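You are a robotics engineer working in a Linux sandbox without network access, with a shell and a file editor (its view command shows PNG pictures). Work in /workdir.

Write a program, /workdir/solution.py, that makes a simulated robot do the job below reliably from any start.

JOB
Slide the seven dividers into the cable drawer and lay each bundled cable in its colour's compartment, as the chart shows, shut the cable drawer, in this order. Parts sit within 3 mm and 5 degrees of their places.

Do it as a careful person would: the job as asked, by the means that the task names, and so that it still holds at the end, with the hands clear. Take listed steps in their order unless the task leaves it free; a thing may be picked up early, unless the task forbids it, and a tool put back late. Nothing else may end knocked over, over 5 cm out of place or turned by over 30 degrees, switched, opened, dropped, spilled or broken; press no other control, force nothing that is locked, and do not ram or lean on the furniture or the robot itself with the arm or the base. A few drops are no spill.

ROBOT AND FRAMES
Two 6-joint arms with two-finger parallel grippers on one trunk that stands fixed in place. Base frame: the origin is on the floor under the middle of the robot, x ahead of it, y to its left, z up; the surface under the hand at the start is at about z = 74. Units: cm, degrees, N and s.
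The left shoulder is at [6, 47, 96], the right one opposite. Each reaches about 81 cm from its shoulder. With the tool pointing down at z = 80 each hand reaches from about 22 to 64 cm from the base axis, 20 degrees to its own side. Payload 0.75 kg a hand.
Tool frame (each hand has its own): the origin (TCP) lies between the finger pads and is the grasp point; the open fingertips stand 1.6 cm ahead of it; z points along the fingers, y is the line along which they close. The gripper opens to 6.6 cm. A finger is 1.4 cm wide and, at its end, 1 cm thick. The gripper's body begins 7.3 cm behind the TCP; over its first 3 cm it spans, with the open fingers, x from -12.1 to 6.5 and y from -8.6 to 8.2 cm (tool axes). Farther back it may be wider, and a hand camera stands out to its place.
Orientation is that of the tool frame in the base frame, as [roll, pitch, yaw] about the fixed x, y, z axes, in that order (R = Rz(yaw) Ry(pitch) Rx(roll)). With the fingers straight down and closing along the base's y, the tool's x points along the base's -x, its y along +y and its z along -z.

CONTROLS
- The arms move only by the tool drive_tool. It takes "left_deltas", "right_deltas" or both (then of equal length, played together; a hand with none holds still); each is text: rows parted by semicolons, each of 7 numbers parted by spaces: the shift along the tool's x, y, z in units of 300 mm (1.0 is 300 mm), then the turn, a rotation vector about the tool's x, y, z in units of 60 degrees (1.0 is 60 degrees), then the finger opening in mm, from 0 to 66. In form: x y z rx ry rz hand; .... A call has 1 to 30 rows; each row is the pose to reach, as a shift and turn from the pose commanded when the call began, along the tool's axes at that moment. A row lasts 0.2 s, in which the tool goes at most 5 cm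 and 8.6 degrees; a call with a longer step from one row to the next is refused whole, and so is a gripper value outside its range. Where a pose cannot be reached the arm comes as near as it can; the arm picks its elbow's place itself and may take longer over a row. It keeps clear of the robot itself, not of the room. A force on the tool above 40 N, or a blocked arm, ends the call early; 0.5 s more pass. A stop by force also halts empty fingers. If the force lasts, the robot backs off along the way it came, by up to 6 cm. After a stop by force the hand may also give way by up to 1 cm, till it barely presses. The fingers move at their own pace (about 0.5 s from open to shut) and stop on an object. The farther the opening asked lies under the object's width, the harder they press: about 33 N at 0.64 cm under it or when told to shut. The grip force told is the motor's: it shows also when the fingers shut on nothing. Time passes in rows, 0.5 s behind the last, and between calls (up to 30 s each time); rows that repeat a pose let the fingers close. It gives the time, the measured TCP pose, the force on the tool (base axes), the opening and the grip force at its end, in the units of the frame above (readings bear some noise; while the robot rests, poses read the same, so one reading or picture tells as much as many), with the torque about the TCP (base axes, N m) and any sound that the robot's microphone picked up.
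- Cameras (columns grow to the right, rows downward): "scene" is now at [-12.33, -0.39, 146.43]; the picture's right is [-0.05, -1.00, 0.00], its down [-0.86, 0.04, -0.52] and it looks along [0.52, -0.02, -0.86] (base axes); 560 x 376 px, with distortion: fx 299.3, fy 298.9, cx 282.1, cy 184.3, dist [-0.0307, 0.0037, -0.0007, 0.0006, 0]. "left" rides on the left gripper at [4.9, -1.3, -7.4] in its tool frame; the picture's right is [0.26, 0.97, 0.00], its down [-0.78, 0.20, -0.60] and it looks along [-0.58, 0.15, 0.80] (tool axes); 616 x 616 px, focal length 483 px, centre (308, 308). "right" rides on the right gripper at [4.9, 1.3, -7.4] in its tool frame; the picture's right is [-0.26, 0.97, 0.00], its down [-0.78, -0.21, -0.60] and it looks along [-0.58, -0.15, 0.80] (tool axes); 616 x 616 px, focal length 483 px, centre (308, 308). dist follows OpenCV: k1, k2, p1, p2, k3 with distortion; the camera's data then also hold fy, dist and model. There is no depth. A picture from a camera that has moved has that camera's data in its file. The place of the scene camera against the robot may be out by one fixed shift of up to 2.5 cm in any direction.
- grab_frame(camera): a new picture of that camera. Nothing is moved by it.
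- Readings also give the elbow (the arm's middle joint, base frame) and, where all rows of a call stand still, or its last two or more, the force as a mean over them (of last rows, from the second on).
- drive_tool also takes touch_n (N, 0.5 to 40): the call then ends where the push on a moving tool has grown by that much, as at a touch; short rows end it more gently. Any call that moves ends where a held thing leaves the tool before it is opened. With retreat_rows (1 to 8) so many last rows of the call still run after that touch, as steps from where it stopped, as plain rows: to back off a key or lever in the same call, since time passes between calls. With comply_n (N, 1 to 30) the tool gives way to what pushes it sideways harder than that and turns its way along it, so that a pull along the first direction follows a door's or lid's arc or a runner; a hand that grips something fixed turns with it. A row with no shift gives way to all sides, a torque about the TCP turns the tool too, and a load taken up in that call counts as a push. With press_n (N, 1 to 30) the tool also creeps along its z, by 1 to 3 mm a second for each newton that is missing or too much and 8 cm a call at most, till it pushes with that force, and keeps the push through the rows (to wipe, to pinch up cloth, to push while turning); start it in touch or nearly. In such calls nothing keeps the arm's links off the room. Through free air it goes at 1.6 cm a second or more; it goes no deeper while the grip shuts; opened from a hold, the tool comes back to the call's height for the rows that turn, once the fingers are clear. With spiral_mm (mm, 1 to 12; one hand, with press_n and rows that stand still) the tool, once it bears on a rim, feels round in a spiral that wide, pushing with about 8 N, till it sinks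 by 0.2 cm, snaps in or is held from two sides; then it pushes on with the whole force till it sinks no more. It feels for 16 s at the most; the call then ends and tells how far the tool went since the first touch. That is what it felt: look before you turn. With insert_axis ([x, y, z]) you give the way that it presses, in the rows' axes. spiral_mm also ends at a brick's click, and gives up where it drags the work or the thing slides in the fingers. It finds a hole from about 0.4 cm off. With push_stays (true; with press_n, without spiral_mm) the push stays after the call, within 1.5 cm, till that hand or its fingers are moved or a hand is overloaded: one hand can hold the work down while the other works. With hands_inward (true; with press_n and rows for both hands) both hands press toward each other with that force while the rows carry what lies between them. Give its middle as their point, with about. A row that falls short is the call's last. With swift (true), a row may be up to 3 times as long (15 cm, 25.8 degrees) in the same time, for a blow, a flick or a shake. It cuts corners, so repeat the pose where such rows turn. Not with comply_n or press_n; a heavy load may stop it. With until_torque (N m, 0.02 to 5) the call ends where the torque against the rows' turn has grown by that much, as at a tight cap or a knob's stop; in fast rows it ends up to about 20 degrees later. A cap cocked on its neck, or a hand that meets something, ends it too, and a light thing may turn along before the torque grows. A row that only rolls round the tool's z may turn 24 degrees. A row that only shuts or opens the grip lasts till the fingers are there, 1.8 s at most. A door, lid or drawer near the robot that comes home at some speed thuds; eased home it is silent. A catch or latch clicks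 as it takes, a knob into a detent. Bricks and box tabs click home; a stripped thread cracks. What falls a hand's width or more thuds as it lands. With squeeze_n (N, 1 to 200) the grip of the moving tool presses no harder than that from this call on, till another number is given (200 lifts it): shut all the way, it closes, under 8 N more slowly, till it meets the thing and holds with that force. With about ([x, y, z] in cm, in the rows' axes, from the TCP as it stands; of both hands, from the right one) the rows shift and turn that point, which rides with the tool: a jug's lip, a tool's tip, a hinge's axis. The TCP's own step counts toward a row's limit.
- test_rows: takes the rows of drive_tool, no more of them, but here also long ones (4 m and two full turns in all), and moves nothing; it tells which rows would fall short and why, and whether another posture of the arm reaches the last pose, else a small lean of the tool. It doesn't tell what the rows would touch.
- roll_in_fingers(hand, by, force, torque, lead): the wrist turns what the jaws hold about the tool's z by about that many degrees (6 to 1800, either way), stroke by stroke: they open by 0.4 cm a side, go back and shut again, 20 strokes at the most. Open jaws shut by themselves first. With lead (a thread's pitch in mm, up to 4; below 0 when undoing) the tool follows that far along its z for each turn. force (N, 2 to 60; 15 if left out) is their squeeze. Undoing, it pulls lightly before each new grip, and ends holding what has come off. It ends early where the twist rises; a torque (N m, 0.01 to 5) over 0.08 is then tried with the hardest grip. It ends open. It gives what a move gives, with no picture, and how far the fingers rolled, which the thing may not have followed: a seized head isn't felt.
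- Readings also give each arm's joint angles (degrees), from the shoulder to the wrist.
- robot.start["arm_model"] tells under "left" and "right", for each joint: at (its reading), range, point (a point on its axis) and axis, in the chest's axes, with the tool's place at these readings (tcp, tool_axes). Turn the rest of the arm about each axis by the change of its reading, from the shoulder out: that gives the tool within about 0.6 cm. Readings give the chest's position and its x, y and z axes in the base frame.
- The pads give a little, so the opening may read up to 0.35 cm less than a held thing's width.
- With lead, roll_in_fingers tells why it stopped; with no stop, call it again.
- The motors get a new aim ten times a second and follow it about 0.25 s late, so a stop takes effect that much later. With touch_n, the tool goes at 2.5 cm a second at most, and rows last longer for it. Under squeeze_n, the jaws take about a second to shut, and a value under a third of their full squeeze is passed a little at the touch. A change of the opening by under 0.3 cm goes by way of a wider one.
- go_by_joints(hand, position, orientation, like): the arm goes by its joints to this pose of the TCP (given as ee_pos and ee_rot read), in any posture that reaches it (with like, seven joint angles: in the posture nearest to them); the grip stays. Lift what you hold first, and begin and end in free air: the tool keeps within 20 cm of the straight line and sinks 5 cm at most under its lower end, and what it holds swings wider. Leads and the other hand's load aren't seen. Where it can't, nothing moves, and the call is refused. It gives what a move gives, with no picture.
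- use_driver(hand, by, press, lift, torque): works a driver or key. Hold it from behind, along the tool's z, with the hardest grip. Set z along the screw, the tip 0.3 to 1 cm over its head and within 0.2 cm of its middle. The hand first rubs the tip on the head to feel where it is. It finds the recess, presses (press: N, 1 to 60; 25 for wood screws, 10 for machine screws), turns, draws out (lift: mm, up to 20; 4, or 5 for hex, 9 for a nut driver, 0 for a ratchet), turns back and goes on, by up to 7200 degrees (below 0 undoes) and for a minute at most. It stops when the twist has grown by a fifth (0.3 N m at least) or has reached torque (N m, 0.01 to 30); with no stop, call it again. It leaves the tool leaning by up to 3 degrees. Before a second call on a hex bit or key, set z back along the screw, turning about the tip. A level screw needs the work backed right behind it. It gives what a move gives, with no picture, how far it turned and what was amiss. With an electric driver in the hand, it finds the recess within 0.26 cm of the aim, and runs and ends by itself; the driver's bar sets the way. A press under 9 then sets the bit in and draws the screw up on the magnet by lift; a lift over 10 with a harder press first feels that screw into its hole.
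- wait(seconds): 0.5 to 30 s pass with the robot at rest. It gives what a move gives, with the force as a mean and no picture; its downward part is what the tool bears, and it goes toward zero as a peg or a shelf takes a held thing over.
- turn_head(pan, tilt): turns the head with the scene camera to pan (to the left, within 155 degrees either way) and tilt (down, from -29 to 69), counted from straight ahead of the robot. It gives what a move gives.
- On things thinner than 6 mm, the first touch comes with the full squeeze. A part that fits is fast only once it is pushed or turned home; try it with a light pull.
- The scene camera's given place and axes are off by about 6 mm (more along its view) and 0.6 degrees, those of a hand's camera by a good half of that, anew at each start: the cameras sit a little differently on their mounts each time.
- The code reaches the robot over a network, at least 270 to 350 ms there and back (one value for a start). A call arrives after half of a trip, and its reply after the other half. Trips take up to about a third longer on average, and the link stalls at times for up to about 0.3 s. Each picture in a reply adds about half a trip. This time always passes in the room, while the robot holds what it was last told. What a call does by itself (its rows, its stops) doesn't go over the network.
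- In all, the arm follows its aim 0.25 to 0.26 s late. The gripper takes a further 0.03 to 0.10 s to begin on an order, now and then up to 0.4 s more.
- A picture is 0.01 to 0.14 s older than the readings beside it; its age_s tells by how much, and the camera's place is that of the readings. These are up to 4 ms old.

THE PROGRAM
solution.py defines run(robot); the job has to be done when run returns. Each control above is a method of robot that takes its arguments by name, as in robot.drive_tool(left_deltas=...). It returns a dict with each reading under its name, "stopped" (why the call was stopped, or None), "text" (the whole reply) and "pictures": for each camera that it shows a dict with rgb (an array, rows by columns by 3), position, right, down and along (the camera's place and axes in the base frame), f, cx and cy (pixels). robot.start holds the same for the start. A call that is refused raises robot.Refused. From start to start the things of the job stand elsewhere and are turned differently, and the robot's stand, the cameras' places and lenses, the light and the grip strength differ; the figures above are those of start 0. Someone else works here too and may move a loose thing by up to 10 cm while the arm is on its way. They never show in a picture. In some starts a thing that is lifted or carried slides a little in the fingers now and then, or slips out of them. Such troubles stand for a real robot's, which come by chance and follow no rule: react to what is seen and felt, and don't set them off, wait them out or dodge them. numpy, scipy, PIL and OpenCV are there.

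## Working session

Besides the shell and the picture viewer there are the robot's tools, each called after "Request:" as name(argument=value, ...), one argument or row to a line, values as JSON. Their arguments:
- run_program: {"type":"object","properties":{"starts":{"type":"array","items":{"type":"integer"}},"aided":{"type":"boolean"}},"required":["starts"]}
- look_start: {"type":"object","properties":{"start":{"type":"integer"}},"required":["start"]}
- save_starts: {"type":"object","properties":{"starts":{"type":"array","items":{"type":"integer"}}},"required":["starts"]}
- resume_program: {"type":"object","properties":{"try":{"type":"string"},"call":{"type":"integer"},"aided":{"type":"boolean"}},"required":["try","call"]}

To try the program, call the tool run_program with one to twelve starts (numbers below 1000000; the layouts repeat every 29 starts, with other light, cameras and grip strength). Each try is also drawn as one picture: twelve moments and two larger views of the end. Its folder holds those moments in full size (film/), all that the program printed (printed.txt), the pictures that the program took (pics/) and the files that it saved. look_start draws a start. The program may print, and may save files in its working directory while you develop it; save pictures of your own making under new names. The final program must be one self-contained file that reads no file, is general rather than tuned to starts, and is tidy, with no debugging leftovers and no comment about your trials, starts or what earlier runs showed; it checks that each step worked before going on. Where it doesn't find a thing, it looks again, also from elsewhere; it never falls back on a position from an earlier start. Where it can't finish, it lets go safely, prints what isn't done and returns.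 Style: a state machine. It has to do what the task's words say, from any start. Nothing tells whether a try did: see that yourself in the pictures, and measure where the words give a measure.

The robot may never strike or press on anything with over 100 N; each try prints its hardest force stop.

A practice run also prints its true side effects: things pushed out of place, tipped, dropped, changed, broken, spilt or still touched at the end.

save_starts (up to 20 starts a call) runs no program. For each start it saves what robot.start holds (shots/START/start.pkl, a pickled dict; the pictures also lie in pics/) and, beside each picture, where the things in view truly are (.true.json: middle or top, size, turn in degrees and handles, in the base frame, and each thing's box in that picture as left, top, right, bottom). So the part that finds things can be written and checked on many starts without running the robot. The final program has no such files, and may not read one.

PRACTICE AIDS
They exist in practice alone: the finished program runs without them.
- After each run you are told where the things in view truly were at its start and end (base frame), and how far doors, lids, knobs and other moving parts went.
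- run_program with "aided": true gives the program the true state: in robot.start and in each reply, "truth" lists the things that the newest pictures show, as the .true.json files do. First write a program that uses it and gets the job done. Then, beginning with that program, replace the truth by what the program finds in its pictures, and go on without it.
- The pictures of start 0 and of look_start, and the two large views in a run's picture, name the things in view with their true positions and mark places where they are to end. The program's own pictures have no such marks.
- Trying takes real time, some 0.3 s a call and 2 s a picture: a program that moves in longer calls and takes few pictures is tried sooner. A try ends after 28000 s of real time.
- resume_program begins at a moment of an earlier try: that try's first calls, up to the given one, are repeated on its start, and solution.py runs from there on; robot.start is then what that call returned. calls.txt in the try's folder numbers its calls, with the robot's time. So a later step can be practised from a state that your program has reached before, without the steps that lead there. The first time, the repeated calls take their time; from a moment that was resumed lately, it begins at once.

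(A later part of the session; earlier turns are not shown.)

```bash
cd /workdir && cat src/j_job.py | sed -n 330,640p
```

```text
        for self.groove in self.empty_grooves() if suits_fitting(arm.held) else []:
            q = fitting_posture(arm, self.drawer, self.groove, arm.held, 0.2)
            if q is not None:
                self.engage(arm).travel(q)
                return self.fit_divider
        return self.hand_over

    def hand_over(self):
        """Hold the divider out across the middle; the other hand takes it by a free edge."""
        giver, taker = self.arm, self.other(self.arm)
        grip = next(self.fitting_grips(taker), PLAIN_GRIPS[0])
        for giving, place in handovers(giver, taker, grip, self.open_drawer[0, 3] - 21):
            q = giver.posture_for([giving, giving @ pose([0, 0, -7])], 1.5)
            if q is not None and taking_posture(taker, place, grip) is not None and side_view(taker, place) is not None:
                break
        else:
            raise Setback('the hands cannot meet')
        faced = inverse(giver.held) @ inverse(giving) @ place
        log('  pass', giver.side, place[:3, 3], eul(place), q)  #dbg
        giver.travel(q)
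        see_held_divider(giver, giver.look())
        giver.move(place @ inverse(giver.held @ faced))
        divider = giver.pose @ giver.held @ faced
        self.room.put('given', divider, [DIVIDER_BOX])
        self.room.put('hand', giver.pose, hand_solids(giver.gap))
        self.arm = taker
        taker.travel(side_view(taker, divider), OPEN)
        divider = sight_divider(taker, divider, WIDE_SEARCH, [1, 1, 1, 2, 2, 2])
        self.room.put('given', divider, [DIVIDER_BOX])
        take_divider(taker, divider, grip, taking_posture(taker, divider, grip))
        self.arm = giver
        giver.let_go(giver.gap + 1.5)
        giver.move(giver.pose @ pose([0, 0, -3]), giver.pose @ pose([0, 0, -7]))
        self.room.put('hand', taker.pose, hand_solids(taker.gap))
        self.engage(taker)
        self.room.remove('hand')
        self.room.remove('given')
        return self.carry_divider

    def fit_divider(self):
        self.sight_open_drawer(self.arm.look())
        Insertion(self.arm, self.drawer, self.groove, self.filled).run()
        return self.leave_divider

    def leave_divider(self):
        arm = self.arm
        self.last_seen = arm.pose @ arm.held
        arm.let_go(2.0)
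        self.room.put('dividers', self.drawer, divider_solids(self.filled + [self.groove]))
        arm.move(arm.pose @ pose([0, 0, -1.5]), shifted(arm.pose, [-2, 0, 5]), touching=True)
        return self.check_divider

    def look_into_drawer(self, y, height=11):
        """A picture by the working hand from above the drawer's front, about this far to the left in it."""
        arm = self.arm
        views = (self.drawer @ pose([-7 - k / 2, y + arm.sign * k / 2, height], attitude(-arm.sign * k, lean))
                 for k in range(0, 20, 2) for lean in (20, 30))
        arm.travel(next((q for q in (arm.posture_for([T], 2, gap=OPEN) for T in views) if q is not None), None), OPEN)
        return arm.look()

    def check_divider(self):
        """See that the divider stands on the floor in its groove; if two views show it high, press it home."""
        arm, groove, high = self.arm, self.groove, []
        for offset, height in ((6.5, 11), (5, 13), (8, 11), (-3, 12)):
            picture = self.look_into_drawer(np.clip(groove_y(groove) + arm.sign * offset, -23, 23), height)
            drawer = self.sight_drawer(picture)
            self.room.put('dividers', self.drawer, divider_solids(self.filled + [groove]))
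            feet = None if drawer is None else seat_of(picture, drawer, groove, self.filled)
            log('  DIVIDER', groove, arm.side, feet, 'true', true_divider(arm, groove))  #dbg
            if feet is not None and feet.max() < 0.25:
                self.filled.append(groove)
                self.misses = 0
                return self.choose
            high += [] if feet is None else [feet]
            if len(high) == 2:
                return self.press_home(drawer, np.mean(high, axis=0))
        raise Setback('the divider does not show in its groove')

    def press_home(self, drawer, feet):
        """Take the divider in its groove again, by the first grip that reaches, and push it down level."""
        self.tries += 1
        slope = math.degrees((feet[0] - feet[1]) / DIVIDER[0])
        arm, divider = self.arm, drawer @ in_groove(self.groove, 0, feet.mean()) @ pose(rotation=turn('y', slope))
        for grip in (FITTING_GRIPS[1], *REACHING_GRIPS) if self.tries < 8 else ():
            q = arm.posture_for([divider @ grip @ STAND_OFF, divider @ grip], -0.3, gap=opening_for(grip))
            if q is not None:
                take_divider(arm, divider, grip, q)
                arm.move(drawer @ in_groove(self.groove, -0.4, -0.4) @ inverse(arm.held), step=0.3, touching=True)
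                return self.leave_divider
        raise Setback('the divider does not go down to the floor')

    # Cables

    def compartment(self, colour, drawer=None):
        return (self.drawer if drawer is None else drawer) @ in_compartment(self.order.index(colour))

    def direct_plan(self, colour, cable):
        """How one arm can take this cable straight to its compartment: (arm, grip, picking); or None."""
        if colour not in self.gentle_grips:
            self.gentle_grips[colour] = laying_grips(self.nearest_arms(self.compartment(colour)), self.compartment(colour))
        options = ((arm, grip, picking(arm, cable, grip, colour)) for arm, grip in self.gentle_grips[colour])
        return next((option for option in options if option[2]), None)

    def free_spots(self):
        """Places on the table where a cable would lie well clear of all else, the most central first."""
        outline = box_points(CABLE_BOX, 1.0)
        for y in (0, 4, -4, 8, -8, 12, -12, 17, -17, 22, -22, 28, -28):
            for back, yaw in ((21, 0), (24, 0), (22, 45), (22, -45), (21, 90), (26, 90)):
                spot = pose([self.open_drawer[0, 3] - back, y, CABLE_Z], turn('z', yaw))
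                points = apply(spot, outline)
                if (self.room.clearance(points, ('table',)) > 1.5 and
                        min(cv2.pointPolygonTest(self.table, tuple(p), True) for p in points[:, :2]) > 2):
                    yield spot

    def relay_plan(self, colour):
        """How a cable can be moved to a place from which it gets to its compartment: (arm, grip, picking, place); or None."""
        cable = self.cables[colour]
        grips = [(arm, cable_grip(arm, lean, roll)) for roll in (0, 6, 12, 16) for arm in self.nearest_arms(cable)
                 for lean in (15, 5, 25, 35, 44)]
        options = ((arm, grip, picking(arm, cable, grip, colour)) for arm, grip in grips)
        picks = list(itertools.islice((option for option in options if option[2]), 6))
        self.room.remove(colour)
        try:
            for spot in self.free_spots() if picks else []:
                if self.depth > 0 or self.direct_plan(colour, spot):
                    for (arm, grip, pick), faced in itertools.product(picks, (spot, spot @ END_FOR_END)):
                        if laying(arm, faced, inverse(grip), TABLE_DROPS):
                            return arm, grip, pick, faced
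            return None
        finally:
            self.refresh_room()

    def cable_plans(self):
        waiting = [colour for colour in self.order if colour in self.cables]
        for colour in [] if self.blocked else waiting:
            plan = self.direct_plan(colour, self.cables[colour])
            if plan:
                yield colour, *plan, None
        for colour in self.blocked or waiting:
            plan = self.relay_plan(colour) if colour in self.cables else None
            if plan:
                yield colour, *plan

    def take_cable(self):
        """Pick up a cable: one that can go straight to its compartment if there is one, else one to move nearer."""
        plan = next(self.cable_plans(), None)
        if plan is None and not self.blocked:
            return self.make_room
        if plan is None:
            self.blocked = []
            raise Setback('no cable can be reached')
        colour, arm, grip, (q, guess, opening, way), self.spot = plan
        log('  plan', colour, arm.side, to_vector(grip)[[0, 2]], grip[:3, 2], opening, 'spot', None if self.spot is None else self.spot[:2, 3])  #dbg
        self.engage(arm).travel(q, opening)
        cable = sight_cable(arm, guess, colour, self.furniture())
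        self.cables[colour], off = cable, to_vector(inverse(guess) @ cable)
        if np.linalg.norm(off[:3]) > 1.3 or abs(off[5]) > 10:
            return self.choose
        self.colour = colour
        del self.cables[colour]
        self.refresh_room()
        take_cable(arm, cable, grip)
        arm.move(*(shifted(cable @ grip, shift) for shift in way), step=1.0)
        return self.lay_cable

    def lay_cable(self):
        arm, colour = self.arm, self.colour
        place, drops = (self.compartment(colour), DRAWER_DROPS) if self.spot is None else (self.spot, TABLE_DROPS)
        plan = laying(arm, place, arm.held, drops, arm.gap)
        if plan is None:
            return self.put_aside
        q, let_go = plan
        self.engage(arm).travel(q)
        if self.spot is None:
            picture, believed = arm.look(), self.drawer
            picture.mask(arm.pose @ arm.held, [CABLE_BOX])
            drawer = self.sight_open_drawer(picture)
            let_go = let_go if drawer is None else drawer @ inverse(believed) @ let_go
        log('  drop', to_vector(inverse(place) @ let_go)[:3])  #dbg
        set_down(arm, let_go)
        if self.spot is None:
            return self.check_cable
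        self.cables[colour] = self.spot
        self.blocked = [other for other in self.blocked if other != colour]
        return self.choose

    def put_aside(self):
        self.put_down(self.arm)
        raise Setback('what the hand held had to be put down again')

    def put_down(self, arm):
        """Set what this hand holds level on a free part of the table or, failing that, on the cables there."""
        lean = np.clip(wrap(heading(arm.held[[0, 2], 0] * [1, -1]), 180), 0, 50)
        outline = np.r_[arm.load, hand_points(arm.gap)]
        for (height, margin, ignore), y, back, yaw in itertools.product(
                ((0.3, 1.5, ['table']), (CABLE[2], 0.5, COLOURS)), range(0, 40, 4), (21, 25, 17), (0, -45, 45, -90)):
            hand = pose([self.open_drawer[0, 3] - back, arm.sign * y, 0], attitude(arm.sign * yaw, lean))
            hand[2, 3] = TABLE_Z + height - apply(hand, outline)[:, 2].min()
            on_table = min(cv2.pointPolygonTest(self.table, tuple(p), True) for p in apply(hand, arm.load)[:, :2]) > 2
            q = arm.posture_for([shifted(hand, [0, 0, 5]), hand], margin, ignore=ignore) if on_table else None
            if q is not None:
                self.last_seen = hand @ arm.held
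                self.engage(arm).travel(q)
                return set_down(arm, self.last_seen)
        raise Setback('there is no room to put anything down')

    def check_cable(self):
        """See that the cable lies in its compartment, front to back."""
        colour = self.colour
        picture = self.look_into_drawer(compartment_y(self.order.index(colour)))
        drawer = self.sight_drawer(picture)
        drawer = self.drawer if drawer is None else drawer
        place = self.compartment(colour, drawer)
        cable, score = fit_cable(picture, place, colour, 1.5, 18, [(drawer, [FRONT_PANEL])])
        off = to_vector(inverse(place) @ cable)
        log('  CABLE', colour, self.arm.side, off[[0, 1, 5]], round(float(score), 2), 'true', true_laid(self.arm, colour))  #dbg
        if score < 0.2 or abs(off[0]) > 2.6 or abs(off[1]) > 1.6:
            raise Setback(f'the {colour} cable does not lie in its compartment')
        self.laid.append(colour)
        self.misses = 0
        return self.choose

    # The drawer

    def slide(self, depth):
        """Ease the drawer to this depth, feeling for the stop at either end, and note where it gets to."""
        plan = sliding([arm for arm in self.nearest_arms(self.drawer) if arm.held is None], self.open_drawer, self.depth, depth)
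        if plan is None:
            raise Setback('the drawer is out of reach')
        arm, q, start, end, retreat = plan
        sense = np.sign(depth - self.depth)
        onward = sense * self.open_drawer[:3, 0]
        self.engage(arm).travel(q, SHUT)
        arm.move(start, step=1.0)
        if abs(depth - self.depth) > 2:
            arm.move(shifted(end, -2 * onward), step=0.8, touching=True)
        arm.move(shifted(end, -0.3 * onward), step=0.2, touching=True)
        for beyond in (0.1, 0.45, 0.8, 1.15, 1.5) if depth in (0, TRAVEL) and not arm.stopped else ():
            arm.move(shifted(end, beyond * onward), step=0.15, touching=True)
            log('  felt', beyond, (arm.pose - end)[:3, 3] @ onward, arm.force)  #dbg
            if beyond - (arm.pose - end)[:3, 3] @ onward > 0.6 or arm.stopped:
                break
        short = (end - arm.pose)[:3, 3] @ onward
        log('  slid', depth, 'short', short, 'F', arm.force)  #dbg
        arm.move(shifted(arm.pose, retreat * [0.5, 0.5, 0]), shifted(arm.pose, retreat), step=1.0, touching=True)
        self.depth = depth if short < 0.7 else depth - sense * short
        self.refresh_room()

    def make_room(self):
        """Push the drawer part of the way in, to get at cables that lie against its front."""
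        self.pushes += 1
        if self.pushes > 3:
            raise Setback('no cable can be reached')
        self.slide(8.0)
        self.blocked = list(self.cables)
        return self.choose

    def reopen(self):
        self.slide(0.0)
        self.sight_open_drawer(self.look_into_drawer(9 * self.arm.sign))
        return self.choose

    def shut(self):
        self.slide(TRAVEL)
        self.arm.park()
        seen = depth_of(self.head_picture(*HEAD_POSES[0]), self.open_drawer)
        if self.depth < TRAVEL or (seen is not None and seen < TRAVEL - 1.8):
            raise Setback('the drawer stops short of shut')
        self.is_shut = True
        return None

    # Trouble

    def recover(self):
        """Get the hands free of whatever they are near, then look at everything again."""
        for arm in sorted(self.arms, key=lambda a: a is not self.arm):
            if arm.held is not None:
                self.last_seen = arm.pose @ arm.held
                arm.take(self.robot.wait(seconds=1))
            if arm.held is None or arm.gap < 0.1:
                arm.let_go(max(arm.gap, arm.opening, 1.5) if arm.gap < 1 else min(OPEN, arm.gap + LETTING_GO))
            if arm.pose[2, 3] < FLOOR_Z + 9:
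                arm.rise(5)
        self.room.remove('hand')
        self.room.remove('given')
        return self.survey

    def give_up(self):
        """Lay down whatever is held and stand clear."""
        for arm in sorted(self.arms, key=lambda a: a is not self.arm):
            if arm.held is not None and arm.gap > 0.1:
                self.put_down(arm)
            arm.park()
        return None


def run(robot):
    robot = Spy(robot)  #dbg
    job = Job(robot)  #dbg
    return dev_run(job)  #dbg
    Job(robot).run()
```

```bash
cd /workdir && cat src/h_dividers.py src/i_cables.py
```

```text
# ------------------------------------------------------------------ handling dividers

def face_grip(from_end, lean, depth):
    """A hand's pose on a divider's faces: over its top edge, leaning back over its near end."""
    return pose([from_end - DIVIDER[0] / 2, 0, DIVIDER[2] / 2 - depth], attitude(0, lean))


def cross_grips(divider):
    """Poses of the hand astride a divider that lies or leans, with the fingertips just above its lower edge."""
    along = divider[:3, 0]
    aside = np.cross([0, 0, 1], along) / np.hypot(*along[:2])
    level_frame = pose(rotation=divider[:3, :3].T @ np.c_[along, aside, np.cross(along, aside)])
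    height = 0.5 - abs(level_frame[2, 2]) * DIVIDER[2] / 2
    places = itertools.product((8, 0, 20, 32), (-3, -1.5, -5.3, 0)) if abs(level_frame[2, 2]) < 0.8 else ()
    return [level_frame @ pose([x, 0, height], attitude(0, lean)) for lean, x in places]


FITTING_GRIPS = (face_grip(5.0, 40, 1.2), face_grip(4.7, 45, 0.85), face_grip(5.6, 36, 1.2))
REACHING_GRIPS = (face_grip(3.8, 49, 0.85), face_grip(3.0, 54, 0.85))
PLAIN_GRIPS = [face_grip(3.5, lean, depth) for depth in (1.2, 0.7) for lean in (28, 18, 38, 8)]
DIVIDER_FEET = np.array([[-1, 0, -1], [1, 0, -1]]) * DIVIDER / 2
STAND_OFF = pose([0, 0, -2.3])
STRAIGHT_UP = np.array([[0, 0, 1.4], [0, 0, 5]])
END_FOR_END = pose(rotation=turn('z', 180))
FLIPS = [np.eye(4)] + [pose(rotation=turn(axis, 180)) for axis in 'zxy']

WIDE_SEARCH = pose_grid(span(1.2, 0.3), span(1.2, 0.3), span(1.2, 0.3), [0], span(3, 3), span(3, 3))
CLOSE_SEARCH = pose_grid([0], span(0.7, 0.05), span(0.2, 0.2), span(2, 2), [0], span(2, 1))
HELD_SEARCH = pose_grid(span(0.5, 0.1), [0], span(0.5, 0.1), span(1.5, 0.75), span(6, 1.5), [0])
ROLLED_SEARCH = pose_grid(span(0.8, 0.4), [0], span(1.2, 0.2), span(32, 4), span(9, 3), [0])
SLIPPED_SEARCH = pose_grid(span(1.6, 0.2), [0], span(1.6, 0.2), span(1.5, 1.5), span(26, 2), [0])


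def width_in(grip):
    """How wide a divider is between the fingers of this grip."""
    return np.abs(grip[:3, 1]) @ DIVIDER


def opening_for(grip):
    return width_in(grip) + 1.4


def in_groove(groove, x=0.0, z=0.0):
    """A divider's pose in the drawer's frame, with its far end a trifle low."""
    return pose([x, groove_y(groove), z + DIVIDER[2] / 2], turn('y', 0.6))


def deepest(groove, held):
    """How near to the floor a divider that is held so gets before the hand meets the drawer's front."""
    front = Room()
    front.put('front', np.eye(4), [FRONT_PANEL, HANDLE])
    hand = apply(inverse(held), hand_points(DIVIDER[1]))
    return next((z for z in np.arange(0, 1.6, 0.1) if front.clearance(apply(in_groove(groove, 0, z), hand)) > -0.2), 1.6)


def fitting_posture(arm, drawer, groove, held, spare=0.0):
    """The posture above a groove from which the arm can lower a divider, held so, into it, with reach to spare; or None."""
    places = ((-1.2, 7.2), (0.2 + spare, 6.1), (0, deepest(groove, held)))
    goals = [drawer @ in_groove(groove, x, z) @ inverse(held) for x, z in places]
    return arm.posture_for(goals, -0.3, gap=DIVIDER[1], load=NOTHING, ignore=('dividers',))


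def suits_fitting(held):
    """Whether a divider that is held so leaves the camera a good view of its groove."""
    hand = inverse(held)
    return any(abs(hand[0, 3] - grip[0, 3]) < 1.0 and abs(hand[2, 3] - 0.95) < 0.75 and
               np.linalg.norm(to_vector(held @ grip)[3:]) < 8 for grip in FITTING_GRIPS + REACHING_GRIPS)


def crowded(arm, divider, grip, ignore=()):
    """Whether something else stands between the open fingers of this grip."""
    jaw = np.linspace([0, -0.5, 0], [0, 0.5, 0], 20) * opening_for(grip) - [0, 0, 1]
    return arm.room.clearance(apply(divider @ grip, jaw), ('stray', 'given', *COLOURS, *ignore)) < 0


def taking_posture(arm, divider, grip, way=(), ignore=()):
    """The posture from which the arm can look at a divider, take it with this grip and go this way with it; or None."""
    goals = [divider @ grip @ STAND_OFF, divider @ grip, *(shifted(divider @ grip, shift) for shift in way)]
    if crowded(arm, divider, grip, ['rack']):
        return None
    return arm.posture_for(goals, 0.2, gap=opening_for(grip), load=NOTHING, ignore=ignore)


def side_view(arm, divider):
    """A posture from which the hand's camera sees a divider's face: its left one, or the upper one if it is tilted."""
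    side = -1 if divider[2, 1] < -0.2 else 1
    return arm.viewpoint(apply(divider, [-1, 0, 0]), [divider[:3, :3] @ attitude(-11 * arm.sign - side * swing, lean)
                                                       for lean in (30, 20, 10) for swing in (35, 25, 50, 65)])


def sight_divider(arm, guess, search, spread):
    divider, fit = fit_divider(arm.look(), guess, search, spread)
    log('  take', arm.robot.n, to_vector(inverse(guess) @ divider), fit.count, round(fit.share, 2), 'true', true_offset(arm, divider))  #dbg
    if fit.count < 100 or fit.share < 0.5:
        raise Setback('no divider is where it was expected')
    return divider


def pinch(arm, divider, grip):
    """Line up on a divider by sight and close on its faces.  Returns its pose in the hand."""
    arm.settle(divider @ grip @ STAND_OFF, 0.45, 2)
    divider = sight_divider(arm, divider, CLOSE_SEARCH, [0.05, 1, 0.1, 1, 0.2, 1.5])
    arm.move(divider @ grip @ STAND_OFF, divider @ grip, step=0.6)
    arm.settle(divider @ grip, 0.2, 2)
    log('   hand', to_vector(inverse(divider @ grip) @ arm.pose))  #dbg
    arm.grip(SHUT)
    return from_vector(to_vector(inverse(arm.pose) @ divider @ grip) * [1, 0, 1, 0, 1, 0]) @ inverse(grip)


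def straddle(arm, divider, grip):
    """Feel for what a divider lies on and close on its edges, which may tip it up.  Returns its pose in the hand."""
    arm.move(divider @ grip, step=0.6, touching=True)
    arm.move(shifted(divider @ grip, [0, 0, -1.1]), step=0.2, touching=True)
    log('   hand', to_vector(inverse(divider @ grip) @ arm.pose), arm.force)  #dbg
    arm.move(arm.pose, touching=True)
    arm.grip(SHUT)
    held = pose(to_vector(inverse(arm.pose) @ divider @ grip)[:3] * [1, 0, 1]) @ inverse(grip)
    if arm.gap < width_in(grip) - 0.6:
        slope = np.degrees(np.arccos([abs(grip[2, 1]), max(arm.gap - 0.3, 0) / DIVIDER[2]]))
        rise = np.diff(np.sin(np.radians(slope)))[0] * DIVIDER[2] / 2
        tipping = np.sign(divider[2, 1] * divider[2, 2]) * (slope[1] - slope[0])
        held = pose(rise * arm.pose[2, :3]) @ held @ pose(rotation=turn('x', -tipping))
    return held


def keep_higher(arm, held):
    """Slide up along two dividers that stand face to face in the fingers, and close on the one that stands higher."""
    divider = arm.pose @ held
    arm.grip(arm.gap + 0.6)
    arm.move(shifted(arm.pose, [0, 0, RACK_Z + DIVIDER[2] / 2 + 0.3 - arm.pose[2, 3]]), step=0.3, touching=True)
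    arm.grip(SHUT)
    return inverse(arm.pose) @ divider


def take_divider(arm, divider, grip, q):
    """From this posture, take hold of a divider whose place is known fairly well."""
    arm.travel(q, opening_for(grip))
    by_edges = width_in(grip) > 1
    held = (straddle if by_edges else pinch)(arm, divider, grip)
    log('   gap', arm.gap, width_in(grip), crowded(arm, divider, grip))  #dbg
    if by_edges and 0.5 < arm.gap < 1:
        held = keep_higher(arm, held)
        log('   higher', arm.gap)  #dbg
    if not (0.1 < arm.gap < 0.5 or (by_edges and 1.5 < arm.gap < DIVIDER[2] + 0.4 and not crowded(arm, divider, grip))):
        raise Setback('the fingers missed the divider')
    arm.hold(held, DIVIDER_BOX)


def see_held_divider(arm, picture, hiding=()):
    """Note where the divider now sits in the hand, as the picture shows it.  Returns whether it shows."""
    hand = inverse(arm.held)
    picture.mask_fingers(arm.mount, arm.gap, (-arm.sign,) if arm.gap < 1 else (-1, 1))
    for T, solids in hiding:
        picture.mask(T, solids)
    searches = [(HELD_SEARCH, hand, 1.5, 0.6), (SLIPPED_SEARCH, hand, 1.5, 0.72)]
    if arm.gap > 1:
        searches.insert(0, (ROLLED_SEARCH, pose([hand[0, 3], 0, 0], turn('x', heading(hand[1:3, 1]))), 6, 0.6))
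    for search, about, roll, least in searches:
        divider, fit = fit_divider(picture, arm.pose @ arm.held, search, [1, 0.05, 1, roll, 3, 0.4], about)
        log('     held', to_vector(inverse(arm.pose) @ divider @ hand), fit.count, round(fit.share, 2))  #dbg
        if fit.count > 60 and fit.share > least:
            arm.hold(inverse(arm.pose) @ divider, DIVIDER_BOX)
            return True
    return False


def handovers(giver, taker, grip, x):
    """Ways to pass the divider on, easiest first: (giver's pose, the divider's pose as the taker faces it)."""
    options = []
    for giving in (flip @ inverse(giver.held) for flip in FLIPS):
        between = Room()
        between.put('hand', giving, hand_solids(giver.gap + 1.5))
        room = between.clearance(apply(grip, hand_points(opening_for(grip))))
        for ahead, z, swing, roll, pitch in itertools.product((0, 4), (86, 90, 94), *[(0, 30, 60, 90)] * 2, (0, 20, -20)):
            place = pose([x + ahead, 0, z], turn('z', -taker.sign * swing) @ turn('y', pitch) @ turn('x', -taker.sign * roll))
            if room > 0.5:
                cost = giver.strain(place @ giving) + taker.strain(place @ grip) + (z + ahead / 2) / 8 + 1 / room
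                options.append((cost, place @ giving, place))
    return [option[1:] for option in sorted(options, key=lambda option: option[0]) if option[0] < np.inf]


class Insertion:
    """Steers a held divider into its groove by sight: over the front panel, into line, and down."""

    def __init__(self, arm, drawer, groove, filled):
        self.arm, self.drawer, self.groove, self.filled = arm, drawer, groove, filled
        self.sidesteps, self.aside = itertools.cycle((0.12, -0.12, 0.0)), 0.0
        self.clear, self.pull = 0.15, 0.25

    def goal(self, x, z, y=0.0):
        return self.drawer @ shifted(in_groove(self.groove, x, z), [0, self.aside + y, 0]) @ inverse(self.arm.held)

    def sight(self, drawer_too):
        """Look afresh.  Returns the divider's near and far foot, measured from the middle of the groove."""
        arm, picture = self.arm, self.arm.look()
        drawer = track_drawer(picture, self.drawer, self.filled) if drawer_too else None
        self.drawer = self.drawer if drawer is None else drawer
        if not see_held_divider(arm, picture, [(self.drawer, [FRONT_PANEL])]):
            raise Setback('the divider cannot be made out in the fingers')
        feet = apply(inverse(self.drawer) @ arm.pose @ arm.held, DIVIDER_FEET) - [0, groove_y(self.groove), 0]
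        log('    sight', arm.robot.n, feet[0], feet[1], drawer_too and drawer is not None, 'true', true_divider(arm, self.groove), 'F', arm.force)  #dbg
        return feet

    def run(self):
        state = self.above_panel
        for _ in range(30):
            state = state(self.sight(state != self.entering))
            if state is None:
                return
        raise Setback('the divider does not enter its groove')

    def correct(self, feet, top, bottom):
        """The joints overshoot when they reverse, so a correction goes on downward if there is room."""
        height = feet[:, 2].mean() - 0.15
        height = min(height, top) if height > bottom else top + 0.4 * (height < bottom - 0.3)
        self.arm.move(self.goal(self.clear, height), step=0.5, touching=feet[:, 2].min() < WALL_TOP + 0.1)

    def above_panel(self, feet):
        ahead = feet[0, 0] + DIVIDER[0] / 2 - self.clear
        if -0.15 < ahead < 0.4 and np.abs(feet[:, 1]).max() < 0.4 and feet[0, 2] < 7.2:
            self.correct(feet, 4.9, 4.3)
            return self.behind_panel
        self.correct(feet, 6.5, 5.75)
        return self.above_panel

    def behind_panel(self, feet):
        """Once in line, go down with the near end drawn against the panel, which drags it towards the shoulder."""
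        if feet[0, 2] > PANEL_TOP - 0.1 and feet[0, 2] > feet[1, 2] + 0.45:
            self.clear = min(self.clear + 0.15, 0.5)
            self.correct(feet, 6.5, 5.75)
            return self.above_panel
        if np.abs(feet[:, 1] - self.aside).max() < 0.16 and feet[:, 2].max() < PANEL_TOP - 0.15:
            self.arm.move(*(self.goal(-self.pull, z, -0.05 * self.arm.sign) for z in (4.2, 2.4)), step=0.25, touching=True)
            return self.entering
        self.correct(feet, 4.9, 4.3)
        return self.behind_panel

    def entering(self, feet):
        """Go on down if both ends are in; else back off, to try again away from where the higher end is caught."""
        if feet[:, 2].max() < 3.25:
            self.arm.move(self.goal(-0.2, deepest(self.groove, self.arm.held) - 0.15, -self.aside), step=0.4, touching=True)
            return None
        caught = feet[feet[:, 2].argmax()]
        self.aside = np.clip(self.aside - 0.7 * caught[1], -0.25, 0.25) if abs(caught[1]) > 0.15 else next(self.sidesteps)
        self.pull = min(self.pull + 0.12 * (caught[0] > HALF_INSIDE), 0.6)
        self.arm.rise(5.0 - feet[:, 2].mean())
        return self.behind_panel


def seat_of(picture, drawer, groove, filled):
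    """How high the near and the far foot of the divider in this groove stand; None if none shows there."""
    seat = pose([0, groove_y(groove), DIVIDER[2] / 2])
    hiding = [(drawer, DRAWER_SOLIDS + divider_solids(set(filled) - {groove}))]
    search = pose_grid([0], span(0.1, 0.1), np.arange(-0.2, 2.5, 0.1), [0], span(4, 0.8), [0])
    divider, fit = fit_divider(picture, drawer @ seat, search, [0.1, 0.05, 2, 0.5, 4, 0.2], hiding=hiding)
    feet = apply(inverse(drawer) @ divider, DIVIDER_FEET)
    log('    seat', groove, feet[0], feet[1], fit.count, round(fit.share, 2))  #dbg
    return feet[:, 2] if fit.count > 80 and fit.share > 0.5 else None


# ------------------------------------------------------------------ handling cables

CABLE_Z = TABLE_Z + CABLE[2] / 2
CABLE_BOX = np.array([-CABLE / 2, CABLE / 2])
CABLE_STAND_OFF = pose([0, 0, -5])
CABLE_WAIST, LETTING_GO = 2.0, 0.7
DRAWER_DROPS, TABLE_DROPS = np.arange(0.4, 3.1, 0.2), (0.2, 0.8)


def cable_grip(arm, lean, roll):
    """A hand's pose on a cable's waist.  The fingertips reach below its widest part."""
    return pose([0, 0, -0.5 + lean / 300], attitude(0, lean, -arm.sign * roll))


def picking(arm, cable, grip, name):
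    """How the arm can pick up a cable with this grip: (posture, the cable's pose as faced, opening, way out); or None."""
    way = arm.room.way_out(apply(cable, box_points(CABLE_BOX, 1.0)), (name, 'table'))
    for opening, faced in itertools.product(() if way is None else (4.8, 3.7), (cable, cable @ END_FOR_END)):
        hand = faced @ grip
        goals = [hand @ CABLE_STAND_OFF, hand, *(shifted(hand, shift) for shift in way)]
        q = arm.posture_for(goals, 0.5, gap=opening, load=NOTHING, ignore=(name, 'table'))
        if q is not None:
            return q, faced, opening, way
    return None


def laying(arm, place, held, drops, width=CABLE_WAIST):
    """How the arm can lay a held cable in this place: (posture, the cable's pose when let go); or None."""
    askew = (place @ inverse(held))[:3, 2] @ place[:3, 1]
    for drop, nearer in sorted(itertools.product(drops, (0, 0.8, 1.4)), key=lambda pair: pair[0] + 0.7 * pair[1]):
        let_go = place @ pose([-nearer, 2 * askew, drop])
        goals = [shifted(let_go, [0, 0, rise]) @ inverse(held) for rise in (5.5 - drop, 0)]
        q = arm.posture_for(goals, 0.0, gap=width + LETTING_GO, load=apply(held, box_points(CABLE_BOX, 2.5)))
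        if q is not None:
            return q, let_go
    return None


def laying_grips(arms, place):
    """The (arm, grip) pairs that lay a cable here most gently: with the least roll, from the least height."""
    options = []
    for roll in (0, 6, 12):
        for arm, lean in itertools.product(arms, (20, 26, 32, 38, 44, 50)):
            grip = cable_grip(arm, lean, roll)
            if laying(arm, place, inverse(grip), DRAWER_DROPS[-1:]):
                drop = laying(arm, place, inverse(grip), DRAWER_DROPS)[1][2, 3] - place[2, 3]
                options.append((drop + roll / 8, arm, grip))
        least = min((option[0] for option in options), default=np.inf)
        if least < 2:
            break
    return [option[1:] for option in sorted(options, key=lambda option: option[0]) if option[0] < max(least + 0.5, 1.5)]


def in_compartment(index):
    """A cable's pose in the drawer's frame."""
    return pose([0, compartment_y(index), CABLE[2] / 2])


def sight_cable(arm, guess, colour, hiding):
    """The pose of a cable that lies near the guess, as the hand's camera shows it."""
    cable, score = fit_cable(arm.look(), guess, colour, hiding=hiding)
    log('  sight', colour, arm.robot.n, to_vector(inverse(guess) @ cable)[[0, 1, 5]], round(float(score), 2), 'true', true_cable(arm, cable, colour))  #dbg
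    if score < 0.35 or np.linalg.norm((cable - guess)[:3, 3]) > 2.8:
        raise Setback(f'the {colour} cable is not where it was')
    return cable


def take_cable(arm, cable, grip):
    """Close on a cable that the hand stands off from."""
    arm.move(cable @ grip @ pose([0, 0, -4]), cable @ grip @ pose([0, 0, -1.5]), step=0.8)
    arm.move(cable @ grip, step=0.5, touching=True)
    log('   hand', to_vector(inverse(cable @ grip) @ arm.pose))  #dbg
    arm.grip(SHUT)
    log('   gap', arm.gap)  #dbg
    if not 1.2 < arm.gap < 3.6:
        raise Setback('the fingers missed the cable')
    arm.hold(pose(to_vector(inverse(arm.pose) @ cable @ grip)[:3] * [1, 0, 1]) @ inverse(grip), CABLE_BOX)


def set_down(arm, let_go):
    """Lower the held cable to this pose, let go of it and rise."""
    goal = let_go @ inverse(arm.held)
    for height in (3.0, 1.2, 0.5):
        arm.move(shifted(goal, [0, 0, height]), step=0.6, touching=True)
    arm.move(goal, step=0.3, touching=True)
    log('   lowered', to_vector(inverse(let_go) @ arm.pose @ arm.held), arm.gap)  #dbg
    arm.let_go(arm.gap + LETTING_GO)
    log('   opened', arm.gap, arm.opening)  #dbg
    arm.rise(5.5)


# ------------------------------------------------------------------ sliding the drawer

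def sliding(arms, drawer, start, end):
    """How shut fingers can slide the drawer between two depths: (arm, posture, first pose, last pose, retreat); or None.

    They push on the front beside the handle, and pull on the inside of the front."""
    pushing = end > start
    retreat = drawer[:3, :3] @ ([-2.0, 0, 1.0] if pushing else [2.0, 0, 3.5])
    for y, lean in itertools.product((9, 15, 21), (55, 62) if pushing else (28, 35)):
        x = PANEL_X - 0.73 if pushing else -HALF_INSIDE + lean / 14
        for arm in arms:
            first, last = (drawer @ pose([x + depth, arm.sign * y, 3.8], attitude(0, lean)) for depth in (start, end))
            goals = [shifted(first, retreat + [0, 0, 1]), shifted(first, retreat * [1, 1, 0]), last, shifted(last, retreat)]
            q = arm.posture_for(goals, -0.3, gap=SHUT, ignore=('drawer',))
            if q is not None and arm.postures(shifted(last, -retreat)):
                return arm, q, goals[1], last, retreat
    return None
```

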